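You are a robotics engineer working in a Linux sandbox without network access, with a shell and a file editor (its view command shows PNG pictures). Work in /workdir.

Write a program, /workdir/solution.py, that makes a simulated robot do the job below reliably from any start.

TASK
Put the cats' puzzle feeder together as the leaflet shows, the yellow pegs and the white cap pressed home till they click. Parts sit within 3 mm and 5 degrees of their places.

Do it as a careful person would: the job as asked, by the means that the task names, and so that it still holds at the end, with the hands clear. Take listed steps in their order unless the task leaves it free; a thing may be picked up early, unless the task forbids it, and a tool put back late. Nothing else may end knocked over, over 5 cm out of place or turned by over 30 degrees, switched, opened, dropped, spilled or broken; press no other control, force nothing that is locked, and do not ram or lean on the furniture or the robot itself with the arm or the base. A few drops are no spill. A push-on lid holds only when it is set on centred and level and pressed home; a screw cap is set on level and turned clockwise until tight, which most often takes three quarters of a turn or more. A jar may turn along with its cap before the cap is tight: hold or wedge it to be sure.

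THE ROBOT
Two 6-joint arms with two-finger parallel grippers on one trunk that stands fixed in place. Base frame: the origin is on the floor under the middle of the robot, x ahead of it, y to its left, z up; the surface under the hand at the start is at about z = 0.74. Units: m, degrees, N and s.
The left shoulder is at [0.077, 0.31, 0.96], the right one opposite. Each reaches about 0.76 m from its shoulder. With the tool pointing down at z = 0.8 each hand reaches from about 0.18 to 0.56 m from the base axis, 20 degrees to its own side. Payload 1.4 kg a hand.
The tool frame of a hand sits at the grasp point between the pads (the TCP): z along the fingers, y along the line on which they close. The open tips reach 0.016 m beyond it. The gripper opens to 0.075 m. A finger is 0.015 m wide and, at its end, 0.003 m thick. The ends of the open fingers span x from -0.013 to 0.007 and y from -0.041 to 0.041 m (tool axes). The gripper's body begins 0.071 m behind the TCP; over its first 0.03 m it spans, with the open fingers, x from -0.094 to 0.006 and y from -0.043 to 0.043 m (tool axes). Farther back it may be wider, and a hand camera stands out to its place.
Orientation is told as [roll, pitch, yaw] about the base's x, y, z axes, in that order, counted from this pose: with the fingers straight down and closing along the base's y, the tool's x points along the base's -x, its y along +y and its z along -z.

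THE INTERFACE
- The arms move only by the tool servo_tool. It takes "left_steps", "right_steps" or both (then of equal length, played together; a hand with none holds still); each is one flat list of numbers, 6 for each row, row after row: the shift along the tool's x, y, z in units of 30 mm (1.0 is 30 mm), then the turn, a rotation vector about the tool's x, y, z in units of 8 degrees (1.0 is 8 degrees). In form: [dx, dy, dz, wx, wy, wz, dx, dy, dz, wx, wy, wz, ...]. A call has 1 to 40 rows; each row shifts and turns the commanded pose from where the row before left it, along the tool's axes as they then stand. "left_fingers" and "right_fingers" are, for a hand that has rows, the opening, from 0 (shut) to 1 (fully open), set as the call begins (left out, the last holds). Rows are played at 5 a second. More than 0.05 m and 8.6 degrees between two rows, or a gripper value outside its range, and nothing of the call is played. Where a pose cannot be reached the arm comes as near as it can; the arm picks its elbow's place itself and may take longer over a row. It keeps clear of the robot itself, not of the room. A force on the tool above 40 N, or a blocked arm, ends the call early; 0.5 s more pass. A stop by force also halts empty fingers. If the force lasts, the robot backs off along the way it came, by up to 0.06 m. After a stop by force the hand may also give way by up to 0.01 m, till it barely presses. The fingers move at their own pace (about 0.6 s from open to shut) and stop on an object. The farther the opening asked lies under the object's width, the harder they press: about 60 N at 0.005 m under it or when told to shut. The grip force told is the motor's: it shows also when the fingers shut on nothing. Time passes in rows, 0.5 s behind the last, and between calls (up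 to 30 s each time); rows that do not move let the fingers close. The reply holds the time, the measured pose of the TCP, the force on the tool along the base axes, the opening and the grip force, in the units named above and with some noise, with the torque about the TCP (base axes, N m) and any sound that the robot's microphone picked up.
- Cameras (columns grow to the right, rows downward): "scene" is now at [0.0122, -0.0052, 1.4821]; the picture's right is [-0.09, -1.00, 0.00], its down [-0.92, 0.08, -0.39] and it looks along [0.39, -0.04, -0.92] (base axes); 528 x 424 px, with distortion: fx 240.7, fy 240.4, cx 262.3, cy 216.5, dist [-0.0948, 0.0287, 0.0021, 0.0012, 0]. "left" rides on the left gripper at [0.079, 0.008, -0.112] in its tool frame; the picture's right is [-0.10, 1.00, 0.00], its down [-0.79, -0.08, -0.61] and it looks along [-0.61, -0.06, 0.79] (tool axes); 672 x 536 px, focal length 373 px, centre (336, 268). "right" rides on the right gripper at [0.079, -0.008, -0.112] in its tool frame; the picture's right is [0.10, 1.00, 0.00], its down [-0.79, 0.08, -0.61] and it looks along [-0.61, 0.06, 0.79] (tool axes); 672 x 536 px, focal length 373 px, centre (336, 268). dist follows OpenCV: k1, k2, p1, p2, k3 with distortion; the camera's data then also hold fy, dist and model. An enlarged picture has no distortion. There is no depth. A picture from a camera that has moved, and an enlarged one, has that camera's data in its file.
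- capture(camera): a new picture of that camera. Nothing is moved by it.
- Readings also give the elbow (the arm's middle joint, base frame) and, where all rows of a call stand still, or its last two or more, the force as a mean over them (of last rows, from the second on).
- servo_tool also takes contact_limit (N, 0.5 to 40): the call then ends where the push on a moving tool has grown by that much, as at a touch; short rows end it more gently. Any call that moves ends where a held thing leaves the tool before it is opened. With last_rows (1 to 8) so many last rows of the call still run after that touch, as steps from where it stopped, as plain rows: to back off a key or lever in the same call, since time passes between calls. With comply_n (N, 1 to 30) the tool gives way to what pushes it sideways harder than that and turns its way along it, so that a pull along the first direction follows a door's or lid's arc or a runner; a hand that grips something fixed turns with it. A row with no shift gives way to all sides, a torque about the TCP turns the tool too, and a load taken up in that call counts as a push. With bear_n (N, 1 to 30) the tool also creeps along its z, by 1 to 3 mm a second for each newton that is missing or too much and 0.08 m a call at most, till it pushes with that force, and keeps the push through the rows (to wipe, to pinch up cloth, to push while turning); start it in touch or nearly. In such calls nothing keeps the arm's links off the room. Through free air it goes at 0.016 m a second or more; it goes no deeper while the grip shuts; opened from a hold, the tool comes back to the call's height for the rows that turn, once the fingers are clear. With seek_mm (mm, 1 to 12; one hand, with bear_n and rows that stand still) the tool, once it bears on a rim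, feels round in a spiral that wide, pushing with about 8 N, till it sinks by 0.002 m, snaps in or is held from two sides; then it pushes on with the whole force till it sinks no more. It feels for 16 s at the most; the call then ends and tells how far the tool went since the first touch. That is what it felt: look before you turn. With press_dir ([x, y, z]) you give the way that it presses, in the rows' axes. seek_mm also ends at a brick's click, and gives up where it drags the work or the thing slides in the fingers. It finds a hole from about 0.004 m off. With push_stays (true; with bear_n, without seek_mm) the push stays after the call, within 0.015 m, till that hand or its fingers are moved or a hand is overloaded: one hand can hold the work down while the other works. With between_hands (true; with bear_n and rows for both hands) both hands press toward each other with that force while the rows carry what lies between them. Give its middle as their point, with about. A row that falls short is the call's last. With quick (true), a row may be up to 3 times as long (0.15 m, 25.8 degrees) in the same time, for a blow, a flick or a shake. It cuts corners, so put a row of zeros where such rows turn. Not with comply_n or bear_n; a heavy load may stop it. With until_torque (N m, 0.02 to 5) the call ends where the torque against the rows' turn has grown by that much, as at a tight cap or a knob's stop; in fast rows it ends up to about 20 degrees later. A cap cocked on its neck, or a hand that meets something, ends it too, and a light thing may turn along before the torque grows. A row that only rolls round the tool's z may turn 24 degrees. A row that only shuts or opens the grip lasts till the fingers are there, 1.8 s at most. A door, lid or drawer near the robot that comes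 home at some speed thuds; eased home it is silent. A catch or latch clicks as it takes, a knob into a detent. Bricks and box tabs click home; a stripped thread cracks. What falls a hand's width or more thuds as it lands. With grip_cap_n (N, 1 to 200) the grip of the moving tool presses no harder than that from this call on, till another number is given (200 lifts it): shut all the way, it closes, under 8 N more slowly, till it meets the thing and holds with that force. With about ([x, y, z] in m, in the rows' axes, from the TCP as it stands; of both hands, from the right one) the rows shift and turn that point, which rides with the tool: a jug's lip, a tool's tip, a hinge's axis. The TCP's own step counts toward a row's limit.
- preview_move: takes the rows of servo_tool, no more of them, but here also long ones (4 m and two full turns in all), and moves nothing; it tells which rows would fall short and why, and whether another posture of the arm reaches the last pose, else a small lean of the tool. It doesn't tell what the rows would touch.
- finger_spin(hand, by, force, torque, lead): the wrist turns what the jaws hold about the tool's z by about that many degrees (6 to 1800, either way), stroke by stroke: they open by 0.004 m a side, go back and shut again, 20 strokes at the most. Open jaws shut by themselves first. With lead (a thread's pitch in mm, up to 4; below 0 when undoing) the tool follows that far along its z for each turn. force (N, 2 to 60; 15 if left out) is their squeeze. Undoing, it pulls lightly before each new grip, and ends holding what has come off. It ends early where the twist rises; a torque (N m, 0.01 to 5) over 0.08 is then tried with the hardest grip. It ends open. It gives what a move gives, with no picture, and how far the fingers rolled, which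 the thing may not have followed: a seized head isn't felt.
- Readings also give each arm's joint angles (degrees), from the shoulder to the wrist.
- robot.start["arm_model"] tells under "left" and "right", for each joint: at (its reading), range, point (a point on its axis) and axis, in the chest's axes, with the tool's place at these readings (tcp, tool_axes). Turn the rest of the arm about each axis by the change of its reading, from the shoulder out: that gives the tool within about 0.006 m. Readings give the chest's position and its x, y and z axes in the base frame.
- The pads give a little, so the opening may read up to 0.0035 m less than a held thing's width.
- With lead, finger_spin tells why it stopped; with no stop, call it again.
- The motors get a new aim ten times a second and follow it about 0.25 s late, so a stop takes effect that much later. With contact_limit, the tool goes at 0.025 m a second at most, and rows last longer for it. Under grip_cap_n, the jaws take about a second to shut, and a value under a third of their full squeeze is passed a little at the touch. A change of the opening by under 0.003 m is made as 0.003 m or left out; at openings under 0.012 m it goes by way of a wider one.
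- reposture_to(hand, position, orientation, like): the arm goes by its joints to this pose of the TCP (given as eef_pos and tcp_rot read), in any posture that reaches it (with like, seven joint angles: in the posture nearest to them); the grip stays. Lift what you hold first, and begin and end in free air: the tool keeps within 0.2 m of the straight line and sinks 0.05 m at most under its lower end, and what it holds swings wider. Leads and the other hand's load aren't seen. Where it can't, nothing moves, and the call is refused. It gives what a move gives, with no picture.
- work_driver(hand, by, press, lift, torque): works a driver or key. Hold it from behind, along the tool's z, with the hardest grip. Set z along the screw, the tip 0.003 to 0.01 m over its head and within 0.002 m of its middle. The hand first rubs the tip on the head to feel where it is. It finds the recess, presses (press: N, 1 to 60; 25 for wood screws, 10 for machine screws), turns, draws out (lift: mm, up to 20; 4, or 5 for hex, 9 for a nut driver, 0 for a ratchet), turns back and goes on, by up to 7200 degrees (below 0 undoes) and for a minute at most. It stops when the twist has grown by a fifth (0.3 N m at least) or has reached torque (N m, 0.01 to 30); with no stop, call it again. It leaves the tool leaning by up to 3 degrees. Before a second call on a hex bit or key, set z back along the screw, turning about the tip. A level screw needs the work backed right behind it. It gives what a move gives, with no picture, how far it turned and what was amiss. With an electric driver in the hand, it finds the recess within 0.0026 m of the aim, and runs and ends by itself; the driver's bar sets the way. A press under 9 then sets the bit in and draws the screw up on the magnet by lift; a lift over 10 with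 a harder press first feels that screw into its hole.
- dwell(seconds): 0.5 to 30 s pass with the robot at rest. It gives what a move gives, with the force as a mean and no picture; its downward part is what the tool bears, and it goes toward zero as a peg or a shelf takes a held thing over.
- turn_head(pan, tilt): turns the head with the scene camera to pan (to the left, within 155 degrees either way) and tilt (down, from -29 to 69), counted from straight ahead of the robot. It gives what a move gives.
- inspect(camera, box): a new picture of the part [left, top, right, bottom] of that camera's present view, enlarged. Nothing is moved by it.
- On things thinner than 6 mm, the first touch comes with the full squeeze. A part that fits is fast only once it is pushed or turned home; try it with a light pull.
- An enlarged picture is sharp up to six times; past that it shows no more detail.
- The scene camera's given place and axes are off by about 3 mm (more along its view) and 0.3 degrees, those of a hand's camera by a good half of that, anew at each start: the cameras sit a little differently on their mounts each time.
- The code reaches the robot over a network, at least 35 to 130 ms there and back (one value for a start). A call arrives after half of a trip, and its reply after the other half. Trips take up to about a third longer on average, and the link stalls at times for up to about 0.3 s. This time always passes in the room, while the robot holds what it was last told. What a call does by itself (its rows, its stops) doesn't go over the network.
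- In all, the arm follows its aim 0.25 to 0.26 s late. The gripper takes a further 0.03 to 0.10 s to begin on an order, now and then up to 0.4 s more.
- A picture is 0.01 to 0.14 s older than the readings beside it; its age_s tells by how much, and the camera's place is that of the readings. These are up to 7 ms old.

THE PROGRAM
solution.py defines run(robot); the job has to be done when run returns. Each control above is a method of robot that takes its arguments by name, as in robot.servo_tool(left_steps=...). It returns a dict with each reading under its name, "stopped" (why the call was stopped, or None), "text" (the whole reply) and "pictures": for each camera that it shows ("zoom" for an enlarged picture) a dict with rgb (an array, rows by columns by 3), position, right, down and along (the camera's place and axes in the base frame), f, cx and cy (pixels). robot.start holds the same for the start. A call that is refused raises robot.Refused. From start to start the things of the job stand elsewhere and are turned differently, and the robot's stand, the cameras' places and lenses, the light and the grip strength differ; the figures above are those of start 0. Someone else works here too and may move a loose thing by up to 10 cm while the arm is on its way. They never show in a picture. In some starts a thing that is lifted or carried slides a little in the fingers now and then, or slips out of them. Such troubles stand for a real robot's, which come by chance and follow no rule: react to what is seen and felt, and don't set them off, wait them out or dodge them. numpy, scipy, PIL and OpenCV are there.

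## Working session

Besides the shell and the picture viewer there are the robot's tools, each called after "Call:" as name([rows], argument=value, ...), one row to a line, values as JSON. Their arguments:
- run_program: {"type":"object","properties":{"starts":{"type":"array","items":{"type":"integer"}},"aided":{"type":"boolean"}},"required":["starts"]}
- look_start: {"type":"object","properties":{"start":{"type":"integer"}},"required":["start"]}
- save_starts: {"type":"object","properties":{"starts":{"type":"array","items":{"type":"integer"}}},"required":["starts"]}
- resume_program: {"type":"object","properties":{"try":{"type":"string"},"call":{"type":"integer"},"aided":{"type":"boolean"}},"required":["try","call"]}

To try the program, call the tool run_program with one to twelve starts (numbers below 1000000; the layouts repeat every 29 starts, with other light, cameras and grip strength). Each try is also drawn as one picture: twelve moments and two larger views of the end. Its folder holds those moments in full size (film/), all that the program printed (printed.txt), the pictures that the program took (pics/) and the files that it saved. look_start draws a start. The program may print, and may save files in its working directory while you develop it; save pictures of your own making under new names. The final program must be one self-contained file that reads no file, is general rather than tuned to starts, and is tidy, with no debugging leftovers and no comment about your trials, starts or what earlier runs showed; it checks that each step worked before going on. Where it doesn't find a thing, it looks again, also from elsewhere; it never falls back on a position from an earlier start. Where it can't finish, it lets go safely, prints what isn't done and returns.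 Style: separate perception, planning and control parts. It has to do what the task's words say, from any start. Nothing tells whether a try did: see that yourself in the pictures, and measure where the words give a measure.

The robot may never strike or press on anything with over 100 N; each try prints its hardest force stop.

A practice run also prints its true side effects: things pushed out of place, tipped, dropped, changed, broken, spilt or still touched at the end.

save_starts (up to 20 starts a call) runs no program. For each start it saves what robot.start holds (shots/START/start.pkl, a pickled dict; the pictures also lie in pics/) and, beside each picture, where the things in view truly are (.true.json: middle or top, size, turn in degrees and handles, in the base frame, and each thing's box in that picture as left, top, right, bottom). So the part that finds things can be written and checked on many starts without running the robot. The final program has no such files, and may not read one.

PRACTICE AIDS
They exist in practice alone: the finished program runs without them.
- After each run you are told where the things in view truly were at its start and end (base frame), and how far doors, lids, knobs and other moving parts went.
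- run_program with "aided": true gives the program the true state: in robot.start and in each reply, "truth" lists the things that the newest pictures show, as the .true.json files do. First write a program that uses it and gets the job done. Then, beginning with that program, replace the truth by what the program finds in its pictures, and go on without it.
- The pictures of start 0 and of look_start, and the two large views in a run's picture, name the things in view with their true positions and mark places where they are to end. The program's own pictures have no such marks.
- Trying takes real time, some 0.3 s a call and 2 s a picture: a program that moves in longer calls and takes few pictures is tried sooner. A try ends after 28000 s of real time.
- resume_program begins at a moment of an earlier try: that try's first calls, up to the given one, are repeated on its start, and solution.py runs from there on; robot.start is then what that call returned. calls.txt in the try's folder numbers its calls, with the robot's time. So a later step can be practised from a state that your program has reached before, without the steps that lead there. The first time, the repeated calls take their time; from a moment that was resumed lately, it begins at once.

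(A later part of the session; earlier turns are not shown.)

```bash
cd /workdir && cat src/c_things.py && cat dev/lk.py dev/dbg.py dev/sm.sh
```

```text
# ======================================================================================================================
# Models: the feeder and its parts
# ======================================================================================================================

def ring(radius, z, count=32, middle=(0, 0)):
    a = (np.arange(count) + 0.5) * 2 * np.pi / count
    return np.c_[middle[0] + radius * np.cos(a), middle[1] + radius * np.sin(a), np.full(count, z)]


def lathe(*profile, middle=(0, 0), count=32):
    """A convex round piece from (radius, height) pairs in millimetres."""
    return np.vstack([ring(r / 1000, z / 1000, count, middle) for r, z in profile])


def prism(corners, half_length):
    """A convex piece from (x, z) corners in millimetres, drawn out along y."""
    return np.array([(x, y, z) for x, z in corners for y in (-half_length, half_length)]) / 1000


def surface_points(pieces, spacing):
    """Points all over the faces of convex pieces, about that far apart, with the pieces' corners."""
    points = []
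    for piece in pieces:
        for a, b, c in piece[ConvexHull(piece).simplices]:
            count = int(max(np.linalg.norm(b - a), np.linalg.norm(c - a), np.linalg.norm(c - b)) / spacing * 1.5) + 1
            i, j = np.tril_indices(count + 1)
            points.append(a + np.outer(count - i, b - a) / count + np.outer(j, c - a) / count)
    points = np.vstack(list(pieces) + points)
    return points[np.unique(np.rint(points / spacing), axis=0, return_index=True)[1]]


def tunnel_pieces():
    arc = np.radians(np.linspace(0, 180, 13))
    wall = [[(r * np.cos(a), 2.5 + r * np.sin(a)) for r in (23.2, 26.5)] for a in arc]
    pieces = [prism(a + b, 28) for a, b in zip(wall[:-1], wall[1:])]
    for s in (1, -1):
        pieces.append(prism([(s * x, z) for x in (23.2, 26.5) for z in (-17, 2.5)], 28))
        pieces.append(prism([(s * x, z) for x, z in ((17.5, -17), (26.5, -17), (17.5, -12), (23.2, -8))], 28))
    return pieces + [lathe((1.8, -29), (3.5, -27), (3.5, -17), middle=(s * 0.0215, 0), count=16) for s in (1, -1)]


def spinner_pieces():
    paddle = np.vstack([block((-38, -1, -13.5), (38, 1, 2.6)), block((-37, -2, -13.5), (37, 2, 2.6)),
                        block((-37, -1, -14.5), (37, 1, 3.6))])
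    return [lathe((11.1, -14.5), (11.1, 14.5)), paddle, paddle @ rot(Z, 90)]


@dataclass(eq=False)
class Kind:
    """A sort of part. Its frame lies in the middle of its bounding box, with z up as it sits on the feeder."""
    name: str
    pieces: list  # convex pieces
    colour: tuple  # hue, hue tolerance, least saturation; None for white
    area: float  # the least area that it shows
    depth: float  # how far it goes in or on
    capture: float  # from how far off its chamfers lead it in
    clicks: bool = False
    rims: tuple = ()  # circles: radius, height, facing up (1) or down (-1), darker (1) or lighter (-1) within
    period: int = 0  # the turn about z after which it looks the same; 0 for round parts

    def __post_init__(self):
        self.skin = surface_points(self.pieces, 0.003)
        self.faces = [np.unique(ConvexHull(piece).equations.round(7), axis=0) for piece in self.pieces]
        self.radius = np.linalg.norm(self.skin, axis=1).max()
        self.bottom = self.skin[:, 2].min()


CUP = Kind("cup", [lathe((21.5, -18), (23, -16.5), (23, 18))], (180, 22, 0.42), 16e-4, 0.014, 0.002,
           rims=((0.0197, 0.018, 1, 1),))
LID = Kind("lid", [lathe((18, -14.5), (19.5, -7.2)), lathe((24, -7.2), (24, -4.3), (23, -3.4)),
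                   lathe((7.5, -4), (7.3, 12), (5, 14.5))], (21, 7, 0.46), 12e-4, 0.0075, 0.002)
TUNNEL = Kind("tunnel", tunnel_pieces(), (102, 28, 0.35), 12e-4, 0.012, 0.002, period=180)
PEG = Kind("peg", [lathe((3.3, -29), (4.5, -27), (4.5, -17)), lathe((8, -17), (7.2, 26.8), (5.2, 29))],
           (49, 7, 0.58), 5e-4, 0.012, 0.0015, clicks=True)
SPINNER = Kind("spinner", spinner_pieces(), (219, 20, 0.45), 12e-4, 0.040, 0.002,
               rims=((0.0046, 0.014, 1, 1), (0.0046, -0.014, -1, 1)), period=90)
CAP = Kind("cap", [lathe((9, -9), (9, 7), (8.4, 8.4), (7, 9))], None, 2e-4, 0.010, 0.0015, clicks=True,
           rims=((0.0043, -0.009, -1, 1), (0.009, -0.009, -1, -1), (0.0085, 0.0083, 1, -1)))
KINDS = (CUP, LID, TUNNEL, PEG, SPINNER, CAP)

# The board's frame lies under its middle, with x along the row of wells.
BOARD_HALF, BOARD_TOP = np.array([0.15, 0.10]), 0.026
WELLS = [(-0.09, 0.055), (0.0, 0.055), (0.09, 0.055)]
PEG_HOLES = [(-0.028, -0.022), (0.024, -0.022), (-0.028, -0.074), (0.024, -0.074)]
TUNNEL_HOLES = [(-0.1215, -0.048), (-0.0785, -0.048)]
AXLE = (0.098, -0.048)
WELL_RADIUS, PEG_HOLE_RADIUS, TUNNEL_HOLE_RADIUS = 0.0237, 0.00475, 0.00395
AXLE_PIECE = lathe((4, 26), (4, 65), (3, 66), middle=AXLE, count=16)
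BOARD_PIECE = box_corners((*-BOARD_HALF, 0), (*BOARD_HALF, BOARD_TOP))

TABLE, TABLE_WIDTH = 0.74, 1.2

# The trays that the parts come on; the larger one bears a rack for the pegs and a stand for the tunnel.
CUP_TRAY = [block((-125, -80, 0), (125, 80, 6))]
SPINNER_TRAY = [block((-125, -85, 0), (125, 85, 6)), block((-110, 37, 6), (110, 65, 20)),
                block((50, -72, 6), (110, 2, 20))]


@dataclass(eq=False)
class Part:
    """A part at a pose."""
    kind: Kind
    pose: np.ndarray
    score: float = 1.0
    sunk: float = -1.0  # how much of its foot is hidden in a hole
    shaded: bool = False  # between the fingers, none of its faces is bright

    @property
    def position(self):
        return self.pose[:3, 3]

    @property
    def tilt(self):
        return angle_between(self.pose[:3, 2], Z)

    @property
    def foot(self):
        return apply(self.pose, self.kind.bottom * Z)

    @property
    def entry(self):
        """Where the foot of a part that is seated so begins to go in."""
        return self.foot + self.kind.depth * Z

    def pieces(self):
        return [apply(self.pose, piece) for piece in self.kind.pieces]

    def skin(self):
        return apply(self.pose, self.kind.skin)

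    def within(self, frame):
        """The same part, with its pose taken as relative to that frame."""
        return replace(self, pose=frame @ self.pose)


def seats(kind, middles, z, yaw=0):
    sunk = -1 if kind in (SPINNER, CAP) else kind.depth
    return [Part(kind, pose(rot(Z, yaw), (*middle, z)), sunk=sunk) for middle in middles]


# Where the parts end, in the board's frame and in the leaflet's order.
SEATS = (seats(CUP, WELLS, 0.030) + seats(LID, WELLS, 0.055) + seats(TUNNEL, [np.mean(TUNNEL_HOLES, 0)], 0.043)
         + seats(PEG, PEG_HOLES, 0.043) + seats(SPINNER, [AXLE], 0.0405, 45) + seats(CAP, [AXLE], 0.065))


def turn_apart(kind, a, b):
    """The angle between two orientations of a part, its symmetry allowed for."""
    if not kind.period:
        return angle_between(a[:3, 2], b[:3, 2])
    return min(gap(a, b @ pose(rot(Z, yaw)))[1] for yaw in range(0, 360, kind.period))


def spun(tilts, step, end=360):
    return [rot(Z, yaw) @ tilt for tilt in tilts for yaw in range(0, end, step)]


def resting_turns(kind):
    """The orientations in which a part rests on a flat top."""
    upright, flipped = [np.eye(3)], [rot(X, 180)]
    if kind is PEG:
        return spun([rot(X, 90)], 12)
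    if kind is SPINNER:
        return spun(upright, 10, 90) + spun([rot(X, 90) @ rot(Z, 45), rot(X, 157) @ rot(Z, 45)], 20)
    if kind is TUNNEL:
        return spun([rot(X, 23), rot(X, 90), rot(Y, 90)], 15)
    if kind is LID:
        return upright + spun([rot(X, 132)], 30)
    return upright + flipped + spun([rot(X, 90)], 15)


def likely_turns(kind):
    """The orientations in which a part may be found: also standing in holes, or propped on an edge."""
    others = {PEG: [np.eye(3)], TUNNEL: spun([np.eye(3), rot(X, 180)], 15, 180), LID: spun([rot(X, 17)], 30),
              SPINNER: spun([rot(X, 180)], 10, 90)}
    return resting_turns(kind) + others.get(kind, [])


from lib import *
from vis import *
import glob,sys,os
K={k.name:k for k in KINDS}
def rd(run,n=None):
    f=run if n is None else sorted(glob.glob(f'/workdir/runs/{run}*/L{n:04d}_*.pkl'))[0]
    d=pickle.load(open(f,'rb')); d['tag']=f.split('_')[-1][:-4]; d['file']=f
    d['view']=View(np.float32(cv2.imdecode(d['jpg'],1))/170,d['camera'],d['f'],d['centre'])
    for k,v in list(d.items()):
        if isinstance(v,tuple) and isinstance(v[0],str): d[k]=Part(K[v[1]],*v[2:]) if v[0]=='part' else cv2.imdecode(v[1],0)>0
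    if 'seated' in d: d['seated']=[SEATS[i] for i in d['seated']]
    return d
def files(run,tag='*'): return sorted(glob.glob(f'/workdir/runs/{run}*/L*_{tag}.pkl'))
def dots(v,edges,hidden=None,tol=.0006):
    im=np.uint8(np.clip(v.rgb*255,0,255))
    if hidden is not None: im[hidden^(cv2.erode(np.uint8(hidden),np.ones((3,3)))>0)]=(255,0,255)
    for e in edges:
        if not len(e.points): continue
        t=max(.9,tol*v.scale(e.points.mean(0)))
        for p,d,w in zip(v.project(e.points),e.offsets,e.weights):
            cv2.circle(im,tuple(np.int32(np.rint(p*4))),7,(0,255,0) if w>.5 and abs(d)<t else (255,0,0) if w>.5 else (0,0,255),-1,shift=2)
    return im
def scene_from(d):
    B,parts,trays,walls,table=d['scene']; return Scene(B,d['seated'],[Part(K[n],p) for n,p in parts],trays,walls,table)
def show(d):
    v=d['view']
    if d['tag']=='board': return dots(v,board_edges(v,d['seen'],d['seated'],.0008,d['hidden']),d['hidden'])
    if d['tag']=='survey':
        im=np.uint8(np.clip(v.rgb*255,0,255))
        if d['scene']:
            sc=scene_from(d)
            for pcs in [[p] for p in sc.supports()]+[p.pieces() for p in sc.loose]:
                for p in v.project(silhouette(v,pcs,5)[0]): cv2.circle(im,tuple(np.int32(np.clip(p,-9,9999))),1,(255,0,0),-1)
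        return im[:,200:-200]
    if d['tag']=='fingers': return dots(v,[])
    return dots(v,part_edges(v,d['seen'],.0006,d['hidden']),d['hidden'])
if __name__=='__main__':
    a=[x for x in sys.argv[1:] if '=' not in x]; o=dict(x.split('=') for x in sys.argv[1:] if '=' in x)
    ims=[];lab=[];run=None
    for x in a:
        if '_' in x: run=x+'/../'+x if 0 else x; continue
        ims.append(show(rd(glob.glob(f'/workdir/runs/{run}/L{int(x):04d}_*.pkl')[0]))); lab.append(run[4:].replace('start','')+':'+x)
    montage(ims,int(o.get('c',3)),scale=float(o.get('s',.85)),labels=lab)

# ---- development only: logging wrappers
_F=open('log.txt','w'); _N=[0]; _T0=time.time(); _CALL=[0]; _SIM=[0]; _FORCE={}
def _fmt(x):
    if isinstance(x,np.ndarray): return '['+' '.join(f'{v*1000:.1f}' for v in x.ravel())+']'
    if isinstance(x,(float,np.floating)): return f'{x:.2f}'
    return str(x)
def log(*a): _F.write(f'{_CALL[0]} '+' '.join(_fmt(x) for x in a)+'\n'); _F.flush()
def _tw(a,b):
    t=twist_between(a,b); return '['+' '.join(f'{v*1000:.1f}' for v in t[:3])+' | '+' '.join(f'{v*57.3:.1f}' for v in t[3:])+']'
def _save(tag,view,**kw):
    _N[0]+=1; name=f'L{_CALL[0]:04d}_{tag}'
    jpg=cv2.imencode('.jpg',np.uint8(np.clip(view.rgb*170,0,255)),[1,95,cv2.IMWRITE_JPEG_SAMPLING_FACTOR,cv2.IMWRITE_JPEG_SAMPLING_FACTOR_444])[1]
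    def pk(v):
        if isinstance(v,Part): return ('part',v.kind.name,v.pose,v.score,v.sunk)
        if isinstance(v,np.ndarray) and v.dtype==bool: return ('mask',cv2.imencode('.png',np.uint8(v))[1])
        return v
    pickle.dump(dict(jpg=jpg,camera=view.camera,f=view.f,centre=view.centre,**{k:pk(v) for k,v in kw.items()}),open(name+'.pkl','wb'))
def _wrap(name,after):
    f=globals()[name]
    def g(*a,**k):
        r=f(*a,**k); after(r,*a,**k); return r
    globals()[name]=g
def _a(r,view,board,seated,hidden,spread):
    _save('board',view,board=board,seated=[SEATS.index(s) for s in seated],hidden=hidden,spread=spread,seen=r[0]); log('  board',_tw(board,r[0]),'share',r[2])
_wrap('spot_board',_a)
def _a(r,view,part,hidden,spread,loose): _save('part',view,part=part,hidden=hidden,spread=spread,seen=r); log('  part',part.kind.name,r.position-part.position,'turn',turn_apart(part.kind,part.pose,r.pose),'score',r.score)
_wrap('spot_part',_a)
def _a(r,view,tool,held,hidden,slack): _save('held',view,tool=tool,held=held,hidden=hidden,slack=slack,seen=r.within(tool)); log('  held',held.kind.name,_tw(held.pose,r.pose),'score',r.score)
_wrap('spot_held',_a)
def _a(r,view,width): _save('fingers',view,width=width); log('  fingers',r)
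_wrap('find_fingers',_a)
def _a(r,view,seated):
    _save('survey',view,seated=[SEATS.index(s) for s in seated],scene=r and (r.board,[(p.kind.name,p.pose) for p in r.loose],r.trays,r.walls,r.table))
    log('SURVEY',f'real {time.time()-_T0:.0f} cpu {time.process_time():.0f} sim {_SIM[0]:.0f}',*(['none'] if r is None else [r.board[:2,3],heading(r.board[:3,0]),'seated',len(r.seated),'loose',len(r.loose),'trays',len(r.trays)]))
_wrap('survey',_a)
def _desc(side,T):
    q,m=solve_arm(T,side); return f"{side} r{reach_to(side,T[:3,3]):.2f} tilt{angle_between(T[:3,2],-Z):.0f} spin{q[5]:.0f} lean{q[4]:.0f} m{m:.0f} el{q[2]:.0f}"
def _a(r,*a):
    p=r[1]
    if p: log('PICK',p.part.kind.name,p.part.position,'t',p.part.tilt,'merit',p.merit,_desc(p.side,p.tool),p.grip.family,f'w{p.grip.width*1000:.0f}+{(p.opening-p.grip.width)*1000:.0f} scoop{p.scoop*1000:.0f}')
_wrap('choose_pick',_a)
def _a(r,*a):
    if r: log('DRAG',_desc(r.side,r.tool),r.width*1000,(r.motions[-1]@a[0].board)[:2,3],heading((r.motions[-1]@a[0].board)[:3,0]))
_wrap('plan_drag',_a)
def _method(cls,name,after):
    f=getattr(cls,name)
    def g(*a,**k):
        r=f(*a,**k); after(r,*a,**k); return r
    setattr(cls,name,g)
def _a(r,*a):
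    if r: log('ONWARD',type(r).__name__,r.merit,_desc(r.side,r.tool),*([_desc(r.taking.side,r.tool@r.taking.tool)] if isinstance(r,Handover) else [r.tool[:3,3]]))
_method(Planner,'onward',_a)
def _check(s,part,spread,cover=()):
    global polish
    old=polish
    def g(view,part,hidden,spread,reaches):
        r=old(view,part,hidden,spread,reaches); _save('check',view,part=part,hidden=hidden,spread=spread,seen=r); log('  check',part.kind.name,r.position-part.position,'turn',turn_apart(part.kind,part.pose,r.pose),'score',r.score); return r
    polish=g
    try: return _oldcheck(s,part,spread,cover)
    finally: polish=old
_oldcheck=Arm.check_part; Arm.check_part=_check
_method(Arm,'go',lambda r,s,goal,*a,**k: log('    go',s.side[0],_tw(goal,s.tool),'w',s.width*1000) if len(a) and a[0]<.0081 or gap(goal,s.tool)[0]>.012 else None)
_method(Arm,'let_go',lambda r,s: log('  let go z',s.tool[2,3]*1000-740))
_method(Arm,'grip',lambda r,s,w: log('  grip',s.width*1000))
_method(Arm,'press',lambda r,s,f,n: log('  press',f,n,s.clicked,'z',s.tool[2,3]*1000-740))
_method(Arm,'ease',lambda r,s: log('  eased z',s.tool[2,3]*1000-740))
_method(Arm,'reach',lambda r,s,g,w: log('  reached',s.side[0],_tw(g,s.tool),'along',(s.tool-g)[:3,3]@w*1000))
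_method(Planner,'pick_to_press',lambda r,s: log('PICK in place',r.merit,r.side))
class _Robot:
    def __init__(s,r): s.r=r; s.start=r.start; s.Refused=r.Refused
    def __getattr__(s,n):
        def g(**k):
            r=getattr(s.r,n)(**k); _CALL[0]+=1; _SIM[0]=r.get('time',_SIM[0])
            if n=='servo_tool':
                _FORCE.update({k:str(np.round(r[k+'_force']).astype(int).tolist()) for k in SIDE})
                extra=[l[:160] for l in r['text'].split('\n') if l and not l.startswith(('left_','right_','chest','head','time')) and 'joints allow' not in l and 'as much as was asked' not in l and 'stops so far' not in l]
                if extra or (r['stopped'] and 'contact_limit' not in k): log('    !',extra,r['stopped'])
            return r
        return g
_method(Setback,'__init__',lambda r,s,*a: 'as much as was asked' in str(a) or log('SETBACK',*a))
_run=run
def run(robot):
    try: _run(_Robot(robot))
    except Exception: traceback.print_exc(file=sys.stdout); log(traceback.format_exc())
    log('END',f'real {time.time()-_T0:.0f} cpu {time.process_time():.0f} sim {_SIM[0]:.0f}')
#!/bin/bash
# summary of a run: dev/sm.sh 034
for d in /workdir/runs/$1_start*; do echo "=== ${d##*start}: $(tail -1 $d/printed.txt | cut -c1-100)"; grep -E "SETBACK|Traceback|HEMMED" $d/log.txt | cut -c1-130 | awk '{k=$0; sub(/^[0-9]+ /,"",k); if(k!=p) print "   " $0; p=k}' | head -14; done
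```

```bash
cd /workdir && cat src/g_planning.py
```

```text
# ======================================================================================================================
# Planning: room to move
# ======================================================================================================================

TIP_POINTS = surface_points(finger_pieces(1, 0, FINGER[:3]), 0.0035)
SHANK_POINTS = surface_points(finger_pieces(1, 0, FINGER[2:]), 0.008)
BODY_POINTS = surface_points([PALM] + WRIST_AND_CAMERA, 0.014)
HULL_POINTS = surface_points(hand_pieces(OPEN) + WRIST_AND_CAMERA, 0.035)
AXLE_POINTS = surface_points([AXLE_PIECE], 0.003)
LENS = np.array([0.079, 0, -0.112])
RELEASE = 0.016  # by how much the fingers open to let go
NO_WAY = -1000.0  # the merit of what can't be done; what is easy has a merit near zero


def paired(points, width):
    """Points of one finger, for both fingers at that opening."""
    one = points + width / 2 * Y
    return np.vstack([one, one * (1, -1, 1)])


def hand_points(width):
    return np.vstack([paired(TIP_POINTS, width), paired(SHANK_POINTS, width), BODY_POINTS])


def backed(tool, distance):
    return shifted(tool, -distance * tool[..., :3, 2])


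def way_in(tool):
    """The direction from which the fingers come down on both sides of a part: up, as far as their planes allow."""
    return unit(Z - tool[..., 2:3, 1] * tool[..., :3, 1])


class Relief:
    """A map of how high the things on the table reach."""
    LOW, GRAIN, SHAPE = np.array([-0.2, -0.9]), 0.002, (600, 900)

    def __init__(self, boxes, clouds):
        heights = np.full(self.SHAPE, TABLE, np.float32)
        for box in sorted(boxes, key=lambda b: b[:, 2].max()):
            cv2.fillConvexPoly(heights, cv2.convexHull(np.int32(np.stack(self.cells(box)[::-1], 1))), box[:, 2].max())
        for cloud in clouds:
            np.maximum.at(heights, self.cells(cloud), cloud[:, 2])
        self.maps = {0: cv2.morphologyEx(heights, cv2.MORPH_CLOSE, np.ones((3, 3)))}

    @classmethod
    def of(cls, scene, without=None):
        parts = [seat.within(scene.board) for seat in scene.seated] + [p for p in scene.loose if p is not without]
        return cls(scene.supports() + scene.walls, [apply(scene.board, AXLE_POINTS)] + [p.skin() for p in parts])

    def cells(self, points):
        return tuple(np.clip(np.rint((points[..., k] - self.LOW[k]) / self.GRAIN), 0, self.SHAPE[k] - 1).astype(int)
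                     for k in (0, 1))

    def above(self, points, margin=0):
        """How high each point is above the highest thing within the margin round it."""
        if margin not in self.maps:
            self.maps[margin] = cv2.dilate(self.maps[0], np.ones([2 * round(margin / self.GRAIN) + 1] * 2))
        return points[..., 2] - self.maps[margin][self.cells(points)]

    def room(self, tools, points, margin=0):
        """For each pose of a tool, the least height of its points."""
        return self.above(apply(tools, points), margin).min(-1)

    def landed(self, tool, width):
        """A tool's pose, drawn back on its way in as far as its fingertips would be sunk."""
        up = way_in(tool)
        return shifted(tool, max(-self.room(tool, paired(TIP_POINTS, width)), 0) / up[2] * up)

    def outlines(self):
        """Points round the things on the table."""
        contours = cv2.findContours(np.uint8(self.maps[0] > TABLE + 0.002), cv2.RETR_EXTERNAL, cv2.CHAIN_APPROX_NONE)[0]
        cells = np.vstack([contour[::3, 0, ::-1] for contour in contours])
        return np.c_[self.LOW + cells * self.GRAIN, np.full(len(cells), TABLE)]

    def body_room(self, tools, width):
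        """The room to spare under a hand, its fingertips left out."""
        return np.minimum(self.room(tools, paired(SHANK_POINTS, width), 0.004) - 0.002,
                          self.room(tools, BODY_POINTS, 0.008) - 0.003)


def room_merit(room, plenty):
    return np.where(room > 0, -0.8 * ramp(room, plenty, 0) ** 2, NO_WAY)


def trunk_room(read):
    """How far a hand stays clear of the robot's plate and of the pillars under its shoulders, for read poses."""
    x, y, z = np.moveaxis(apply(read, HULL_POINTS), -1, 0)
    plate = np.maximum(np.maximum(x - 0.166, np.abs(y) - 0.448), z - 0.854)
    pillars = np.maximum(np.hypot(x, np.abs(y) - 0.3) - 0.1, z - 1.0)
    return np.minimum(plate, pillars).min(-1)


def posture_merit(model, tools, lift=0.05, load=0.3, spare=0.0):
    """Rates tool poses by the reach to spare, there, higher up and farther out, and by the wrist's lever for a push."""
    read = model.read(tools, 1)
    q, margin = solve_arm(read, model.side)
    beyond = shifted(read, lift * Z + spare * unit(from_shoulder(model.side, read[..., :3, 3])))
    margin = np.minimum(margin, solve_arm(beyond, model.side)[1] + 2)
    lever = np.linalg.norm((arm_frames(q, model.side)[0][..., 3, :] - read[..., :3, 3])[..., :2], axis=-1)
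    merit = (-ramp(margin, 13, 2) ** 2 - 0.6 * ramp(q[..., 2], STEADY_ELBOW + 10, STEADY_ELBOW - 12) ** 2
             - load * (lever / 0.11) ** 2 - 0.15 * (q[..., 5] / 90) ** 2)
    return np.where(margin > 2, merit + room_merit(trunk_room(read) - 0.008, 0.025), NO_WAY)


def attainable(q):
    """Joint angles brought within their ranges."""
    low = np.maximum(JOINT_RANGE[:, 0], np.where(np.arange(6) == 2, STRAIGHT_ELBOW, -np.inf))
    return np.clip(q, low, JOINT_RANGE[:, 1])


def joint_way(side, start, goal):
    """Poses on the way from one read pose to another on which the joints turn evenly."""
    first, last = (attainable(solve_arm(end, side)[0]) for end in (start, goal))
    for count in itertools.count(2):
        poses = forward(np.linspace(first, last, count), side)
        distance, angle = gap(poses[:-1], poses[1:])
        if distance.max() < 0.035 and angle.max() < 7.5:
            return poses


def elbow_angle(side, read):
    return solve_arm(read, side)[0][..., 2]


def stations(side, ends, level, back):
    """Poses over the ends of a way: at a level at least and, where they are far out, drawn back by some way."""
    out = from_shoulder(side, ends[:, :3, 3])
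    drawn = np.clip(np.linalg.norm(out, axis=1, keepdims=True) - 0.48, 0, back)
    return shifted(ends, np.maximum(level - ends[:, 2, 3:], 0) * Z - drawn * unit(out))


def clear_stations(model, ends, relief, points):
    """The nearest stations between which a hand's points pass clear of everything; else the farthest in reach."""
    bent = np.minimum(elbow_angle(model.side, model.read(ends, 2)) - 0.5, STEADY_ELBOW)
    room = np.minimum(relief.room(ends, points, 0.006) - 0.002, 0.008)
    found = ends
    levels = np.arange(ends[:, 2, 3].min(), 1.05, 0.012)
    for level, back in sorted(itertools.product(levels, (0, 0.03, 0.06, 0.1)), key=sum):
        poses = stations(model.side, ends, level, back)
        reads, legs = model.read(poses, 2), np.linspace(ends, poses, 7)
        if np.all(elbow_angle(model.side, reads) > bent) and np.all(relief.room(legs, points, 0.006) > room):
            found, way = poses, joint_way(model.side, *reads)
            trunk = trunk_room(way)
            if relief.room(model.true(way), points, 0.02).min() > 0.022 and trunk.min() >= min(0.005, *trunk[[0, -1]]):
                break
    return found


def facing(side, point, tilt, spin):
    """A tool's axes, tilted forward from straight down toward a point and spun about the fingers."""
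    return rot(Z, heading(point - shoulder(side))) @ rot(Y, -np.asarray(tilt)) @ rot(Z, spin) @ DOWN


def vantage(model, relief, point, distance, spin=0, least_tilt=0):
    """A pose from which the hand's camera sees a point at about that distance beyond the fingers; or None."""
    tools = backed(pose(facing(model.side, point, np.arange(least_tilt, 50, 5), spin), point), distance)
    fit = (posture_merit(model, tools, 0.03, 0) > -0.5) & (relief.room(tools, hand_points(OPEN), 0.02) > 0.035)
    return tools[np.argmax(fit)] if fit.any() else None


# ======================================================================================================================
# Planning: grips
# ======================================================================================================================

GRIP = np.dtype([("tool", float, (4, 4)), ("width", float), ("bite", float), ("merit", float), ("family", "U60"),
                 ("seats", bool), ("gives", bool)])
ALL_ROUND = range(0, 360, 15)
# The hand's turns about a lying peg with which it reaches far across it.
STEEP = [spin + roll for spin in (0, 180) for roll in (-41, -38, -35, -30, 30, 35, 38, 41)]


def grips_at(point, width, bites, closing=Y, spins=ALL_ROUND, period=15, step=10, merit=0.0, seats=False, gives=False):
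    """The grips at a point of a part (in millimetres), from all round the line on which the fingers close.

    A bite is how far beyond the TCP that point lies. The grips of a family differ only by the part's symmetry.
    seats and gives tell whether they leave the part free to be seated, or to be taken by the other hand.
    """
    records = []
    for bite, pitch in itertools.product(bites, range(-180, 180, step)):
        tool = backed(pose(turn_onto(Y, closing) @ rot(Y, -pitch) @ DOWN, np.array(point) / 1000), bite / 1000)
        records += [(turned @ tool, width / 1000, bite / 1000, merit - 0.08 * (bite - bites[0]),
                     str((*np.int32([*point, *closing * 9]).tolist(), bite, pitch, spin % period)),
                     seats and abs(pitch) <= 30, gives) for spin, turned in zip(spins, pose(rot(Z, spins)))]
    return records


def tunnel_grips():
    turned = dict(spins=(0, 180), period=180)
    records = []
    for y in (-14, 0, 14):
        records += grips_at((0, y, -3), 53, [8], X, merit=-0.02 * abs(y), seats=True, gives=y != 0, **turned)
    for x, z in ((0, 25), (-23, 8), (23, 8)):
        records += grips_at((x, 0, z), 56, [8], merit=-0.5, seats=x == 0, **turned)
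    for y, sign in itertools.product((-1, 1), repeat=2):
        for spoke in rot(Y, range(0, -181, -30)) @ X:  # on the wall
            records += grips_at(25 * spoke + (0, 21 * y, 2.5), 3.3, [10], sign * spoke, merit=-0.5, gives=True,
                                **turned)
        for spoke in rot(Y, (-36, -144)) @ X:  # from the arch to the opposite foot
            records += grips_at((0, 17 * y, 2.5) - 3.3 * spoke, 59.5, [6], sign * spoke, merit=-0.7, **turned)
    return records


def grip_table(records):
    return np.array(records, GRIP).view(np.recarray)


GRIPS = {
    CUP: grip_table(grips_at((0, 0, 8), 46, [8], seats=True)),
    LID: grip_table(grips_at((0, 0, 7), 15, [9], seats=True) + grips_at((0, 0, -6), 48, [10], merit=-0.8, gives=True)),
    TUNNEL: grip_table(tunnel_grips()),
    PEG: grip_table(grips_at((0, 0, 17), 15, [10, 13], seats=True)
                    + grips_at((0, 0, 6), 15.5, [10, 13], step=5, merit=-0.1)
                    + grips_at((0, 0, -9), 16, [10, 13], step=5, gives=True)
                    + grips_at((0, 0, -3), 16, [10, 13], merit=-0.15, gives=True)
                    + grips_at((0, 0, -25), 9, [10, 12], merit=-1.2, gives=True)
                    + [grip for z in (-9, 6, 17) for grip in grips_at((0, 0, z), 15.5, [15.5], spins=STEEP, merit=-0.2)]
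                    + [grip for end in (Z, -Z) for grip in grips_at((0, 0, 0), 58, [11], end, [0], step=5, merit=-0.5)
                       + grips_at((0, 0, 0), 58, [13], end, [0], step=2, merit=-0.7)]),
    SPINNER: grip_table(grips_at((0, 0, 9), 22, [8, 11], period=90, seats=True)
                        + grips_at((28, 0, -5), 4, [10], spins=range(0, 360, 90), period=90, merit=-0.5, gives=True)),
    CAP: grip_table(grips_at((0, 0, 4), 18, [11, 13], seats=True) + grips_at((0, 0, 0), 18, [9, 12], merit=-0.1)
                    + grips_at((0, 0, -3), 18, [9, 12], merit=-0.1)),
}
SKINS = {kind: KDTree(kind.skin) for kind in KINDS}

# How a part may be set down: what points up in its frame, by how much that may be off, and the turnovers still due.
RESTS = {CUP: [(Z, 20, 0), (X, 20, 1)], LID: [(Z, 35, 0)], TUNNEL: [(rot(X, -23) @ Z, 17, 0), (Y, 15, 1)],
         PEG: [(X, 35, 0)], SPINNER: [(Z, 35, 0), (X, 25, 1)], CAP: [(Z, 24, 0), (X, 24, 1)]}


def levelled(part):
    """A part's pose; a round one is spun so that its y is level."""
    if part.kind.period:
        return part.pose
    return pose(rot(Z, heading(part.pose[:3, 2])) @ rot(Y, part.tilt), part.position)


def touches(kind, tools, points):
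    """Whether a hand's points meet a part, for each pose of the tool in the part's frame."""
    return np.isfinite(SKINS[kind].query(apply(tools, points), distance_upper_bound=0.0026)[0]).any(-1)


def rest_merit(kind, rotations):
    """Rates the orientations in which a part might be let go on the table."""
    x, y, z = np.abs(rotations[..., 2, 0]), np.abs(rotations[..., 2, 1]), rotations[..., 2, 2]
    up = np.stack([x, y, z] if kind is TUNNEL else [np.hypot(x, y), 0 * z, z], -1)
    offs = [(angle_between(up, rest) / tolerance, due) for rest, tolerance, due in RESTS[kind]]
    return np.max([np.where(off < 1, -0.7 * off ** 2 - 3 * due, NO_WAY) for off, due in offs], 0)


def lower_finger(part, tools):
    """For each of the two fingers, whether it lies well below the other beside a part that can roll away from it."""
    return (np.multiply.outer((1, -1), tools[..., 2, 1]) < -0.35) & (part.kind is PEG and part.tilt > 45)


def gripped(part, tool, grip):
    """A part in the tool's frame, once the fingers have shut on it and brought it into line."""
    held = inverse(tool) @ part.pose
    bite = apply(held @ grip.tool, grip.bite * Z)
    held = turned_about(held, bite, turn_onto((held @ grip.tool)[:3, 1], Y))
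    return Part(part.kind, shifted(held, -bite[1] * Y), shaded=True)


def motion_onto(part, other):
    """The motion that takes a part to another's place with the least turn that its symmetry allows."""
    rotation = turn_onto(part.pose[:3, 2], other.pose[:3, 2])
    if part.kind.period:
        turns = other.pose[:3, :3] @ rot(Z, range(0, 360, part.kind.period)) @ part.pose[:3, :3].T
        rotation = max(turns, key=np.trace)
    return pose(rotation, other.position - rotation @ part.position)


def landing_miss(foot, entry, eye):
    """How far beside its entry a part's foot stands, going by the line of sight on which it was seen."""
    return (foot + (foot - eye) * (entry[2] - foot[2]) / (foot[2] - eye[2])) - entry


# ======================================================================================================================
# Planning: how a part gets to its seat
# ======================================================================================================================

@dataclass(eq=False)
class Move:
    """A pose for one hand's tool."""
    merit: float = NO_WAY
    side: str = None
    tool: np.ndarray = None

    def __bool__(self):
        return bool(self.merit > NO_WAY / 2)


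@dataclass(eq=False)
class Pick(Move):
    """Taking a part: with which grip, how far the fingers are open before, and how far they scoop it along y."""
< truncated lines 297-396 >
...s, side, 27), 0, 0), -1.2)

    def pick_to_press(self):
        """The pick with which a part that stands in its seat is best pressed home."""
        picks = [pick for side in SIDE for pick in self.picks(side, 0) if pick.grip.seats]
        return max(picks, default=Pick(), key=lambda pick: pick.merit + self.pressing_merit(pick.side, pick.tool)
                   + posture_merit(self.models[pick.side], pick.tool, load=0.9))

    def seating(self, side, held, width):
        """How a hand seats the part that it holds (given in the tool's frame)."""
        tools = self.seat.pose @ pose(rot(Z, range(0, 360, self.kind.period or 10))) @ inverse(held.pose)
        load = 0.9 if self.kind.clicks else 0.4
        merits = posture_merit(self.models[side], tools, self.kind.depth + 0.04, load, 0.014)
        tools, merits = tools[merits > NO_WAY / 2], merits[merits > NO_WAY / 2]
        merits += self.pressing_merit(side, tools)
        tips = np.vstack([paired(TIP_POINTS, width), paired(TIP_POINTS, width + RELEASE)])
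        merits += room_merit(self.relief.room(tools, tips, 0.002) - 0.002 * self.kind.clicks, 0.003)
        merits += room_merit(self.relief.body_room(tools, width + RELEASE), 0.015)
        entry = self.seat.entry
        sights = entry + np.linspace(0.15, 0.7, 20)[:, None] * (apply(tools, LENS) - entry)[:, None]
        merits -= 0.6 * (self.relief.above(sights, 0.004).min(-1, initial=1) < 0)
        return best_of(Seating, side, merits - NO_WAY ** 2 * (angle_between(held.pose[:3, 2], -Z) > 42), tools)

    def seating_merit(self, side, grip):
        if (side, grip.family) not in self.seating_merits:
            seating = self.seating(side, Part(self.kind, inverse(grip.tool)), grip.width) if grip.seats else Move()
            self.seating_merits[side, grip.family] = seating.merit
        return self.seating_merits[side, grip.family]

    def seating_grips(self, side):
        """The grips with which a hand seats the part well; their merit is that of seating it."""
        grips = GRIPS[self.kind][GRIPS[self.kind].seats].copy()
        grips.merit += [self.seating_merit(side, grip) for grip in grips]
        return grips[grips.merit > max(grips.merit.max() - 0.25, NO_WAY / 2)]

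    def handover(self, side, held, width):
        """How a hand passes the part that it holds to the other hand."""
        taker = other_side(side)
        grips = self.seating_grips(taker)
        giver = KDTree(np.vstack([hand_points(width), hand_points(width + RELEASE)]))
        takings = []
        for grip in grips:
            tool, points = held.pose @ grip.tool, hand_points(grip.width + RELEASE)
            swept = apply(backed(tool, np.array([[0], [0.03]])), points)
            space = giver.query(swept, distance_upper_bound=0.012)[0].min()
            if space > 0.005 and not touches(self.kind, grip.tool, hand_points(grip.width + 0.009)):
                takings.append(Pick(grip.merit - 0.8 * ramp(space, 0.012, 0.005), taker, tool, held, grip,
                                    min(grip.width + RELEASE, OPEN)))
        tilt, spin, lean = np.mgrid[-15:76:15, -105:106:15, 0:76:15].reshape(3, -1)
        offers = np.concatenate([pose(rot(X, -lean * SIDE[side]) @ facing(side, np.array(point), tilt, spin), point)
                                 for point in self.MEETINGS]) @ pose(position=-held.position)
        merits = self.meeting_merit(side, offers, width)
        offers, merits = offers[merits > NO_WAY / 2], merits[merits > NO_WAY / 2]
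        best = Handover()
        for taking in sorted(takings, key=by_merit, reverse=True)[:24]:
            totals = merits + taking.merit - self.handover_cost
            hopeful = totals > best.merit
            totals[hopeful] += self.meeting_merit(taker, offers[hopeful] @ taking.tool, taking.opening)
            if totals.max(initial=NO_WAY) > max(best.merit, NO_WAY / 2):
                best = Handover(totals.max(), side, offers[np.argmax(totals)], taking)
        return best

    def meeting_merit(self, side, tools, width):
        """Rates a hand's poses for a handover: within easy reach, low, and with its wrist on its own side."""
        margin = np.minimum(solve_arm(tools, side)[1], solve_arm(backed(tools, 0.06), side)[1])
        outward = apply(tools, (-0.04, 0, -0.17))[:, 1] * SIDE[side]
        merits = np.where((margin > 9) & (outward > 0.04) & (tools[:, 2, 2] < 0), 0.0, NO_WAY)
        fit = merits == 0
        merits[fit] = (room_merit(self.relief.room(tools[fit], hand_points(width)[::7], 0.02) - 0.02, 0.02)
                       - 0.5 * ramp(margin[fit], 25, 9) ** 2 - 0.3 * ramp(outward[fit], 0.12, 0.04)
                       - 2 * (tools[fit, 2, 3] - 0.85) + room_merit(trunk_room(tools[fit]) - 0.02, 0.02))
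        return merits

    def free_spots(self, side):
        """Clear places on the table, and how well they suit the hand that is to pick the part up again."""
        server = max(SIDE, key=lambda s: self.seating_grips(s).merit.max(initial=NO_WAY))
        fetcher = other_side(server) if self.kind is PEG else server
        spots = np.array(list(itertools.product(np.arange(0.27, 0.55, 0.025), np.arange(-0.5, 0.51, 0.025), [TABLE])))
        inland = [cv2.pointPolygonTest(np.float32(self.scene.table[:, :2]), spot[:2], True) for spot in spots.tolist()]
        merits = (-4 * np.abs(reach_to(fetcher, spots) - 0.33) - 8 * np.maximum(reach_to(side, spots) - 0.45, 0)
                  - 0.5 * ramp(np.array(inland), 0.13, 0.07) - 0.4 * (self.relief.above(spots, 0.08) < -0.002))
        crowded = self.relief.above(spots, round(self.kind.radius + 0.02, 2)) < -0.002
        merits[crowded | (np.array(inland) < 0.06)] = NO_WAY
        best = np.argsort(-merits)[:6]
        return spots[best], merits[best]

    def put_down(self, side, held, width, anyhow=False):
        """How a hand sets the part down where, and turned so that, it is easier to take; or just somehow."""
        yaw, tilt, roll = np.array(list(itertools.product(ALL_ROUND, range(-35, 51, 5), (-15, 0, 15)))).T
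        turns = pose(rot(Z, yaw) @ rot(Y, -tilt) @ rot(X, roll) @ DOWN)
        rests = rest_merit(self.kind, turns @ held.pose) - np.abs(roll) / 50 - self.PUT_DOWN_COST
        if anyhow:
            rests[(roll == 0) & (tilt % 15 == 0)] = 0
        turns, rests = turns[rests > NO_WAY / 2], rests[rests > NO_WAY / 2]
        feet = apply(turns, held.position)
        feet[:, 2] = apply(turns, held.skin())[..., 2].min(-1, initial=1)
        spots, spot_merits = self.free_spots(side)
        tools = shifted(turns, spots[:, None] - feet).reshape(-1, 4, 4)
        merits = np.add.outer(spot_merits, rests).ravel() + posture_merit(self.models[side], tools, load=0.1)
        tools, merits = tools[merits > NO_WAY / 2], merits[merits > NO_WAY / 2]
        merits += room_merit(self.relief.room(tools, paired(TIP_POINTS, width + RELEASE)) + 0.001, 0.002)
        merits += room_merit(self.relief.body_room(tools, width + RELEASE), 0.012)
        return best_of(PutDown, side, merits, tools)

    def onward(self, side, held, width):
        """The best next move with the part in a hand."""
        best = self.seating(side, held, width)
        if best.merit < -self.handover_cost and self.kind not in (CUP, CAP):
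            best = max(best, self.handover(side, held, width), key=by_merit)
        if best.merit < -self.PUT_DOWN_COST:
            best = max(best, self.put_down(side, held, width), key=by_merit)
        return best


def choose_pick(planners, failed):
    """The planner and the pick that promise the best way to the seat; picks like those that failed count less.

    A pick's merit counts twice, since one that fails may push the part out of reach.
    """
    best, best_merit = (None, Pick()), NO_WAY / 2
    for skews in ([0], [-18, 18], [-35, 35]):
        options = [(planner, pick) for planner in planners for side in SIDE for skew in skews
                   for pick in planner.picks(side, skew)]
        for (_, pick), tool in itertools.product(options, failed):
            distance, angle = gap(pick.tool, tool)
            pick.merit -= 0.8 * ramp(distance + angle / 1000, 0.06, 0.0)
        options.sort(key=lambda option: -option[1].merit)
        routes = [(Planner.seating, 0, [o for o in options if o[1].grip.seats]),
                  (Planner.handover, planners[0].handover_cost, [o for o in options if o[1].grip.gives][:10]),
                  (Planner.put_down, Planner.PUT_DOWN_COST, options[:40])]
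        for onward, cost, fitting in routes:
            for planner, pick in fitting:
                if 2 * pick.merit - cost > best_merit + 0.2:
                    held = Part(planner.kind, inverse(pick.grip.tool))
                    merit = 2 * pick.merit + onward(planner, pick.side, held, pick.grip.width).merit
                    if VERBOSE: print('   ', onward.__name__, pick.side, pick.grip.family, round(pick.merit, 2), round(merit, 2))  #dbg
                    if merit > best_merit:
                        best, best_merit = (planner, pick), merit
        if best_merit > -3 - max(skews) / 6:
            break
    return best


# ======================================================================================================================
# Planning: the order of work, and drawing the board near
# ======================================================================================================================

# Which hand usually seats each kind, and how far from its shoulder it does so with ease.
SERVERS = {CUP: ("left", 0.54), LID: ("left", 0.54), TUNNEL: ("right", 0.50), PEG: ("left", 0.50),
           SPINNER: ("right", 0.51), CAP: ("right", 0.51)}

BOARD_DRAG = 0.125  # the radius at which the board's friction acts against turning


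def next_seat(scene):
    """Of the seats that are due, one that a part stands in, or else the farthest; None once all is done."""
    return max(scene.due(), default=None, key=lambda seat: (
        scene.standing_in(seat) is not None, reach_to(SERVERS[seat.kind][0], seat.within(scene.board).position)))


def remoteness(boards, seated):
    """By how much the farthest empty seats lie beyond easy reach, for poses of the board."""
    beyond = [reach_to(SERVERS[seat.kind][0], apply(boards, seat.position)) - SERVERS[seat.kind][1]
              for seat in SEATS if seat not in seated]
    return 0.015 * np.log(np.sum(np.exp(np.array(beyond) / 0.015), 0) / 2)


def board_handles(seated):
    """Where the board can be pinched: by the axle, or by the walls round empty wells.

    Gives the middle, the width, the ways in which the fingers can close, and how far they may be tilted.
    """
    handles = [((*AXLE, 0.046), 0.008, ALL_ROUND, 40)] if is_free(AXLE, seated) else []
    if all(is_free(well, seated) for well in WELLS):
        handles += [((x, 0.0893, 0.023), 0.0213, (0, 180), 20) for x, _ in WELLS]
        handles += [((x, 0.055, 0.023), width, (90, 270), 20)
                    for x, width in ((-0.1318, 0.0363), (-0.045, 0.0426), (0.045, 0.0426), (0.1318, 0.0363))]
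    return handles


def trailed(board, handle, shifts, steps=24):
    """The board's poses while it is drawn along each shift by a handle that lets it swivel."""
    boards = [np.broadcast_to(board, (len(shifts), 4, 4))]
    for _ in range(steps):
        point = apply(boards[-1], handle)
        lever = (point - boards[-1][:, :3, 3]) * (1, 1, 0)
        swivel = np.cross(lever, shifts / steps) / (BOARD_DRAG ** 2 + np.sum(lever ** 2, -1, keepdims=True))
        boards.append(shifted(turned_about(boards[-1], point, turn(swivel)), shifts / steps))
    return np.stack(boards, 1)


@dataclass(eq=False)
class Drag(Move):
    """Pinching the board, and the motions that draw it near."""
    width: float = 0.0
    motions: np.ndarray = None


def from_board(boards, points):
    """How far points on the table are from the board's sides, for poses of the board."""
    beyond = np.abs(apply(inverse(boards), points)[..., :2]) - BOARD_HALF
    return np.linalg.norm(np.maximum(beyond, 0), axis=-1)


def awkwardness(boards, seated, obstacles):
    """The remoteness of poses of the board; being hemmed in by other things adds to it."""
    crowding = ramp(from_board(boards, obstacles).min(-1), 0.045, 0.005) ** 2
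    return np.maximum(remoteness(boards, seated), -0.01) + 0.06 * crowding


def sweep_merit(boards, obstacles, front):
    """Rates ways of the board by how far it keeps from other things; from those near it, it may only move away."""
    now, least = from_board(boards[0, 0], obstacles), from_board(boards[:, 1:], obstacles).min(1)
    nearest = apply(boards[:, -1], BOARD_PIECE)[..., 0].min(1)
    fit = np.all(least >= np.minimum(now - 0.001, 0.012), 1) & (nearest > front)
    return np.where(fit, -0.8 * ramp(least - np.minimum(now, 0.03), 0, -0.018).max(1), NO_WAY)


def plan_drag(scene, models):
    """The drag that brings the empty seats best within reach without the board's meeting anything."""
    relief = Relief.of(scene)
    beside_board = [part.skin() for part in scene.loose if part.position[2] < TABLE + BOARD_TOP + 0.005
                    or from_board(scene.board, part.position) > 0]
    ground = Relief(scene.trays + scene.walls, beside_board)
    obstacles = ground.outlines()
    obstacles = obstacles[from_board(scene.board, obstacles) < 0.3]
    shifts = np.array(list(itertools.product(np.arange(-0.24, 0.061, 0.015), np.arange(-0.18, 0.181, 0.015), [0])))
    best = Drag()
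    for middle, width, spins, steepest in board_handles(scene.seated):
        boards = trailed(scene.board, np.array(middle), shifts)
        gains = awkwardness(scene.board, scene.seated, obstacles) - awkwardness(boards[:, -1], scene.seated, obstacles)
        boards, merits = boards[gains > 0.02], (25 * gains - np.linalg.norm(shifts, axis=1))[gains > 0.02]
        if not len(boards):
            continue
        merits += sweep_merit(boards, obstacles, scene.table[:, 0].min() + 0.02)
        chosen = np.argsort(-merits)[:40]
        motions, merits = boards[chosen] @ inverse(scene.board), merits[chosen]
        spin, tilt = np.array(list(itertools.product(spins, range(-20, steepest + 1, 10)))).T
        tools = scene.board @ backed(pose(rot(Z, spin) @ rot(Y, -tilt) @ DOWN, middle), 0.009)
        for side in SIDE:
            starts = (posture_merit(models[side], tools, load=0.15) - np.abs(tilt) / steepest * 0.3
                      + room_merit(relief.body_room(tools, width + RELEASE), 0.01))
            for k in np.argsort(-starts)[:min(6, np.sum(starts > NO_WAY / 2))]:
                ends = motions[:, -1] @ tools[k]
                totals = (merits + 0.4 * (starts[k] + posture_merit(models[side], ends, load=0.15))
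                          + room_merit(ground.body_room(ends, width + RELEASE), 0.01))
                if totals.max() > max(best.merit, NO_WAY / 4):
                    best = Drag(totals.max(), side, tools[k], width, motions[np.argmax(totals)])
    return best
```

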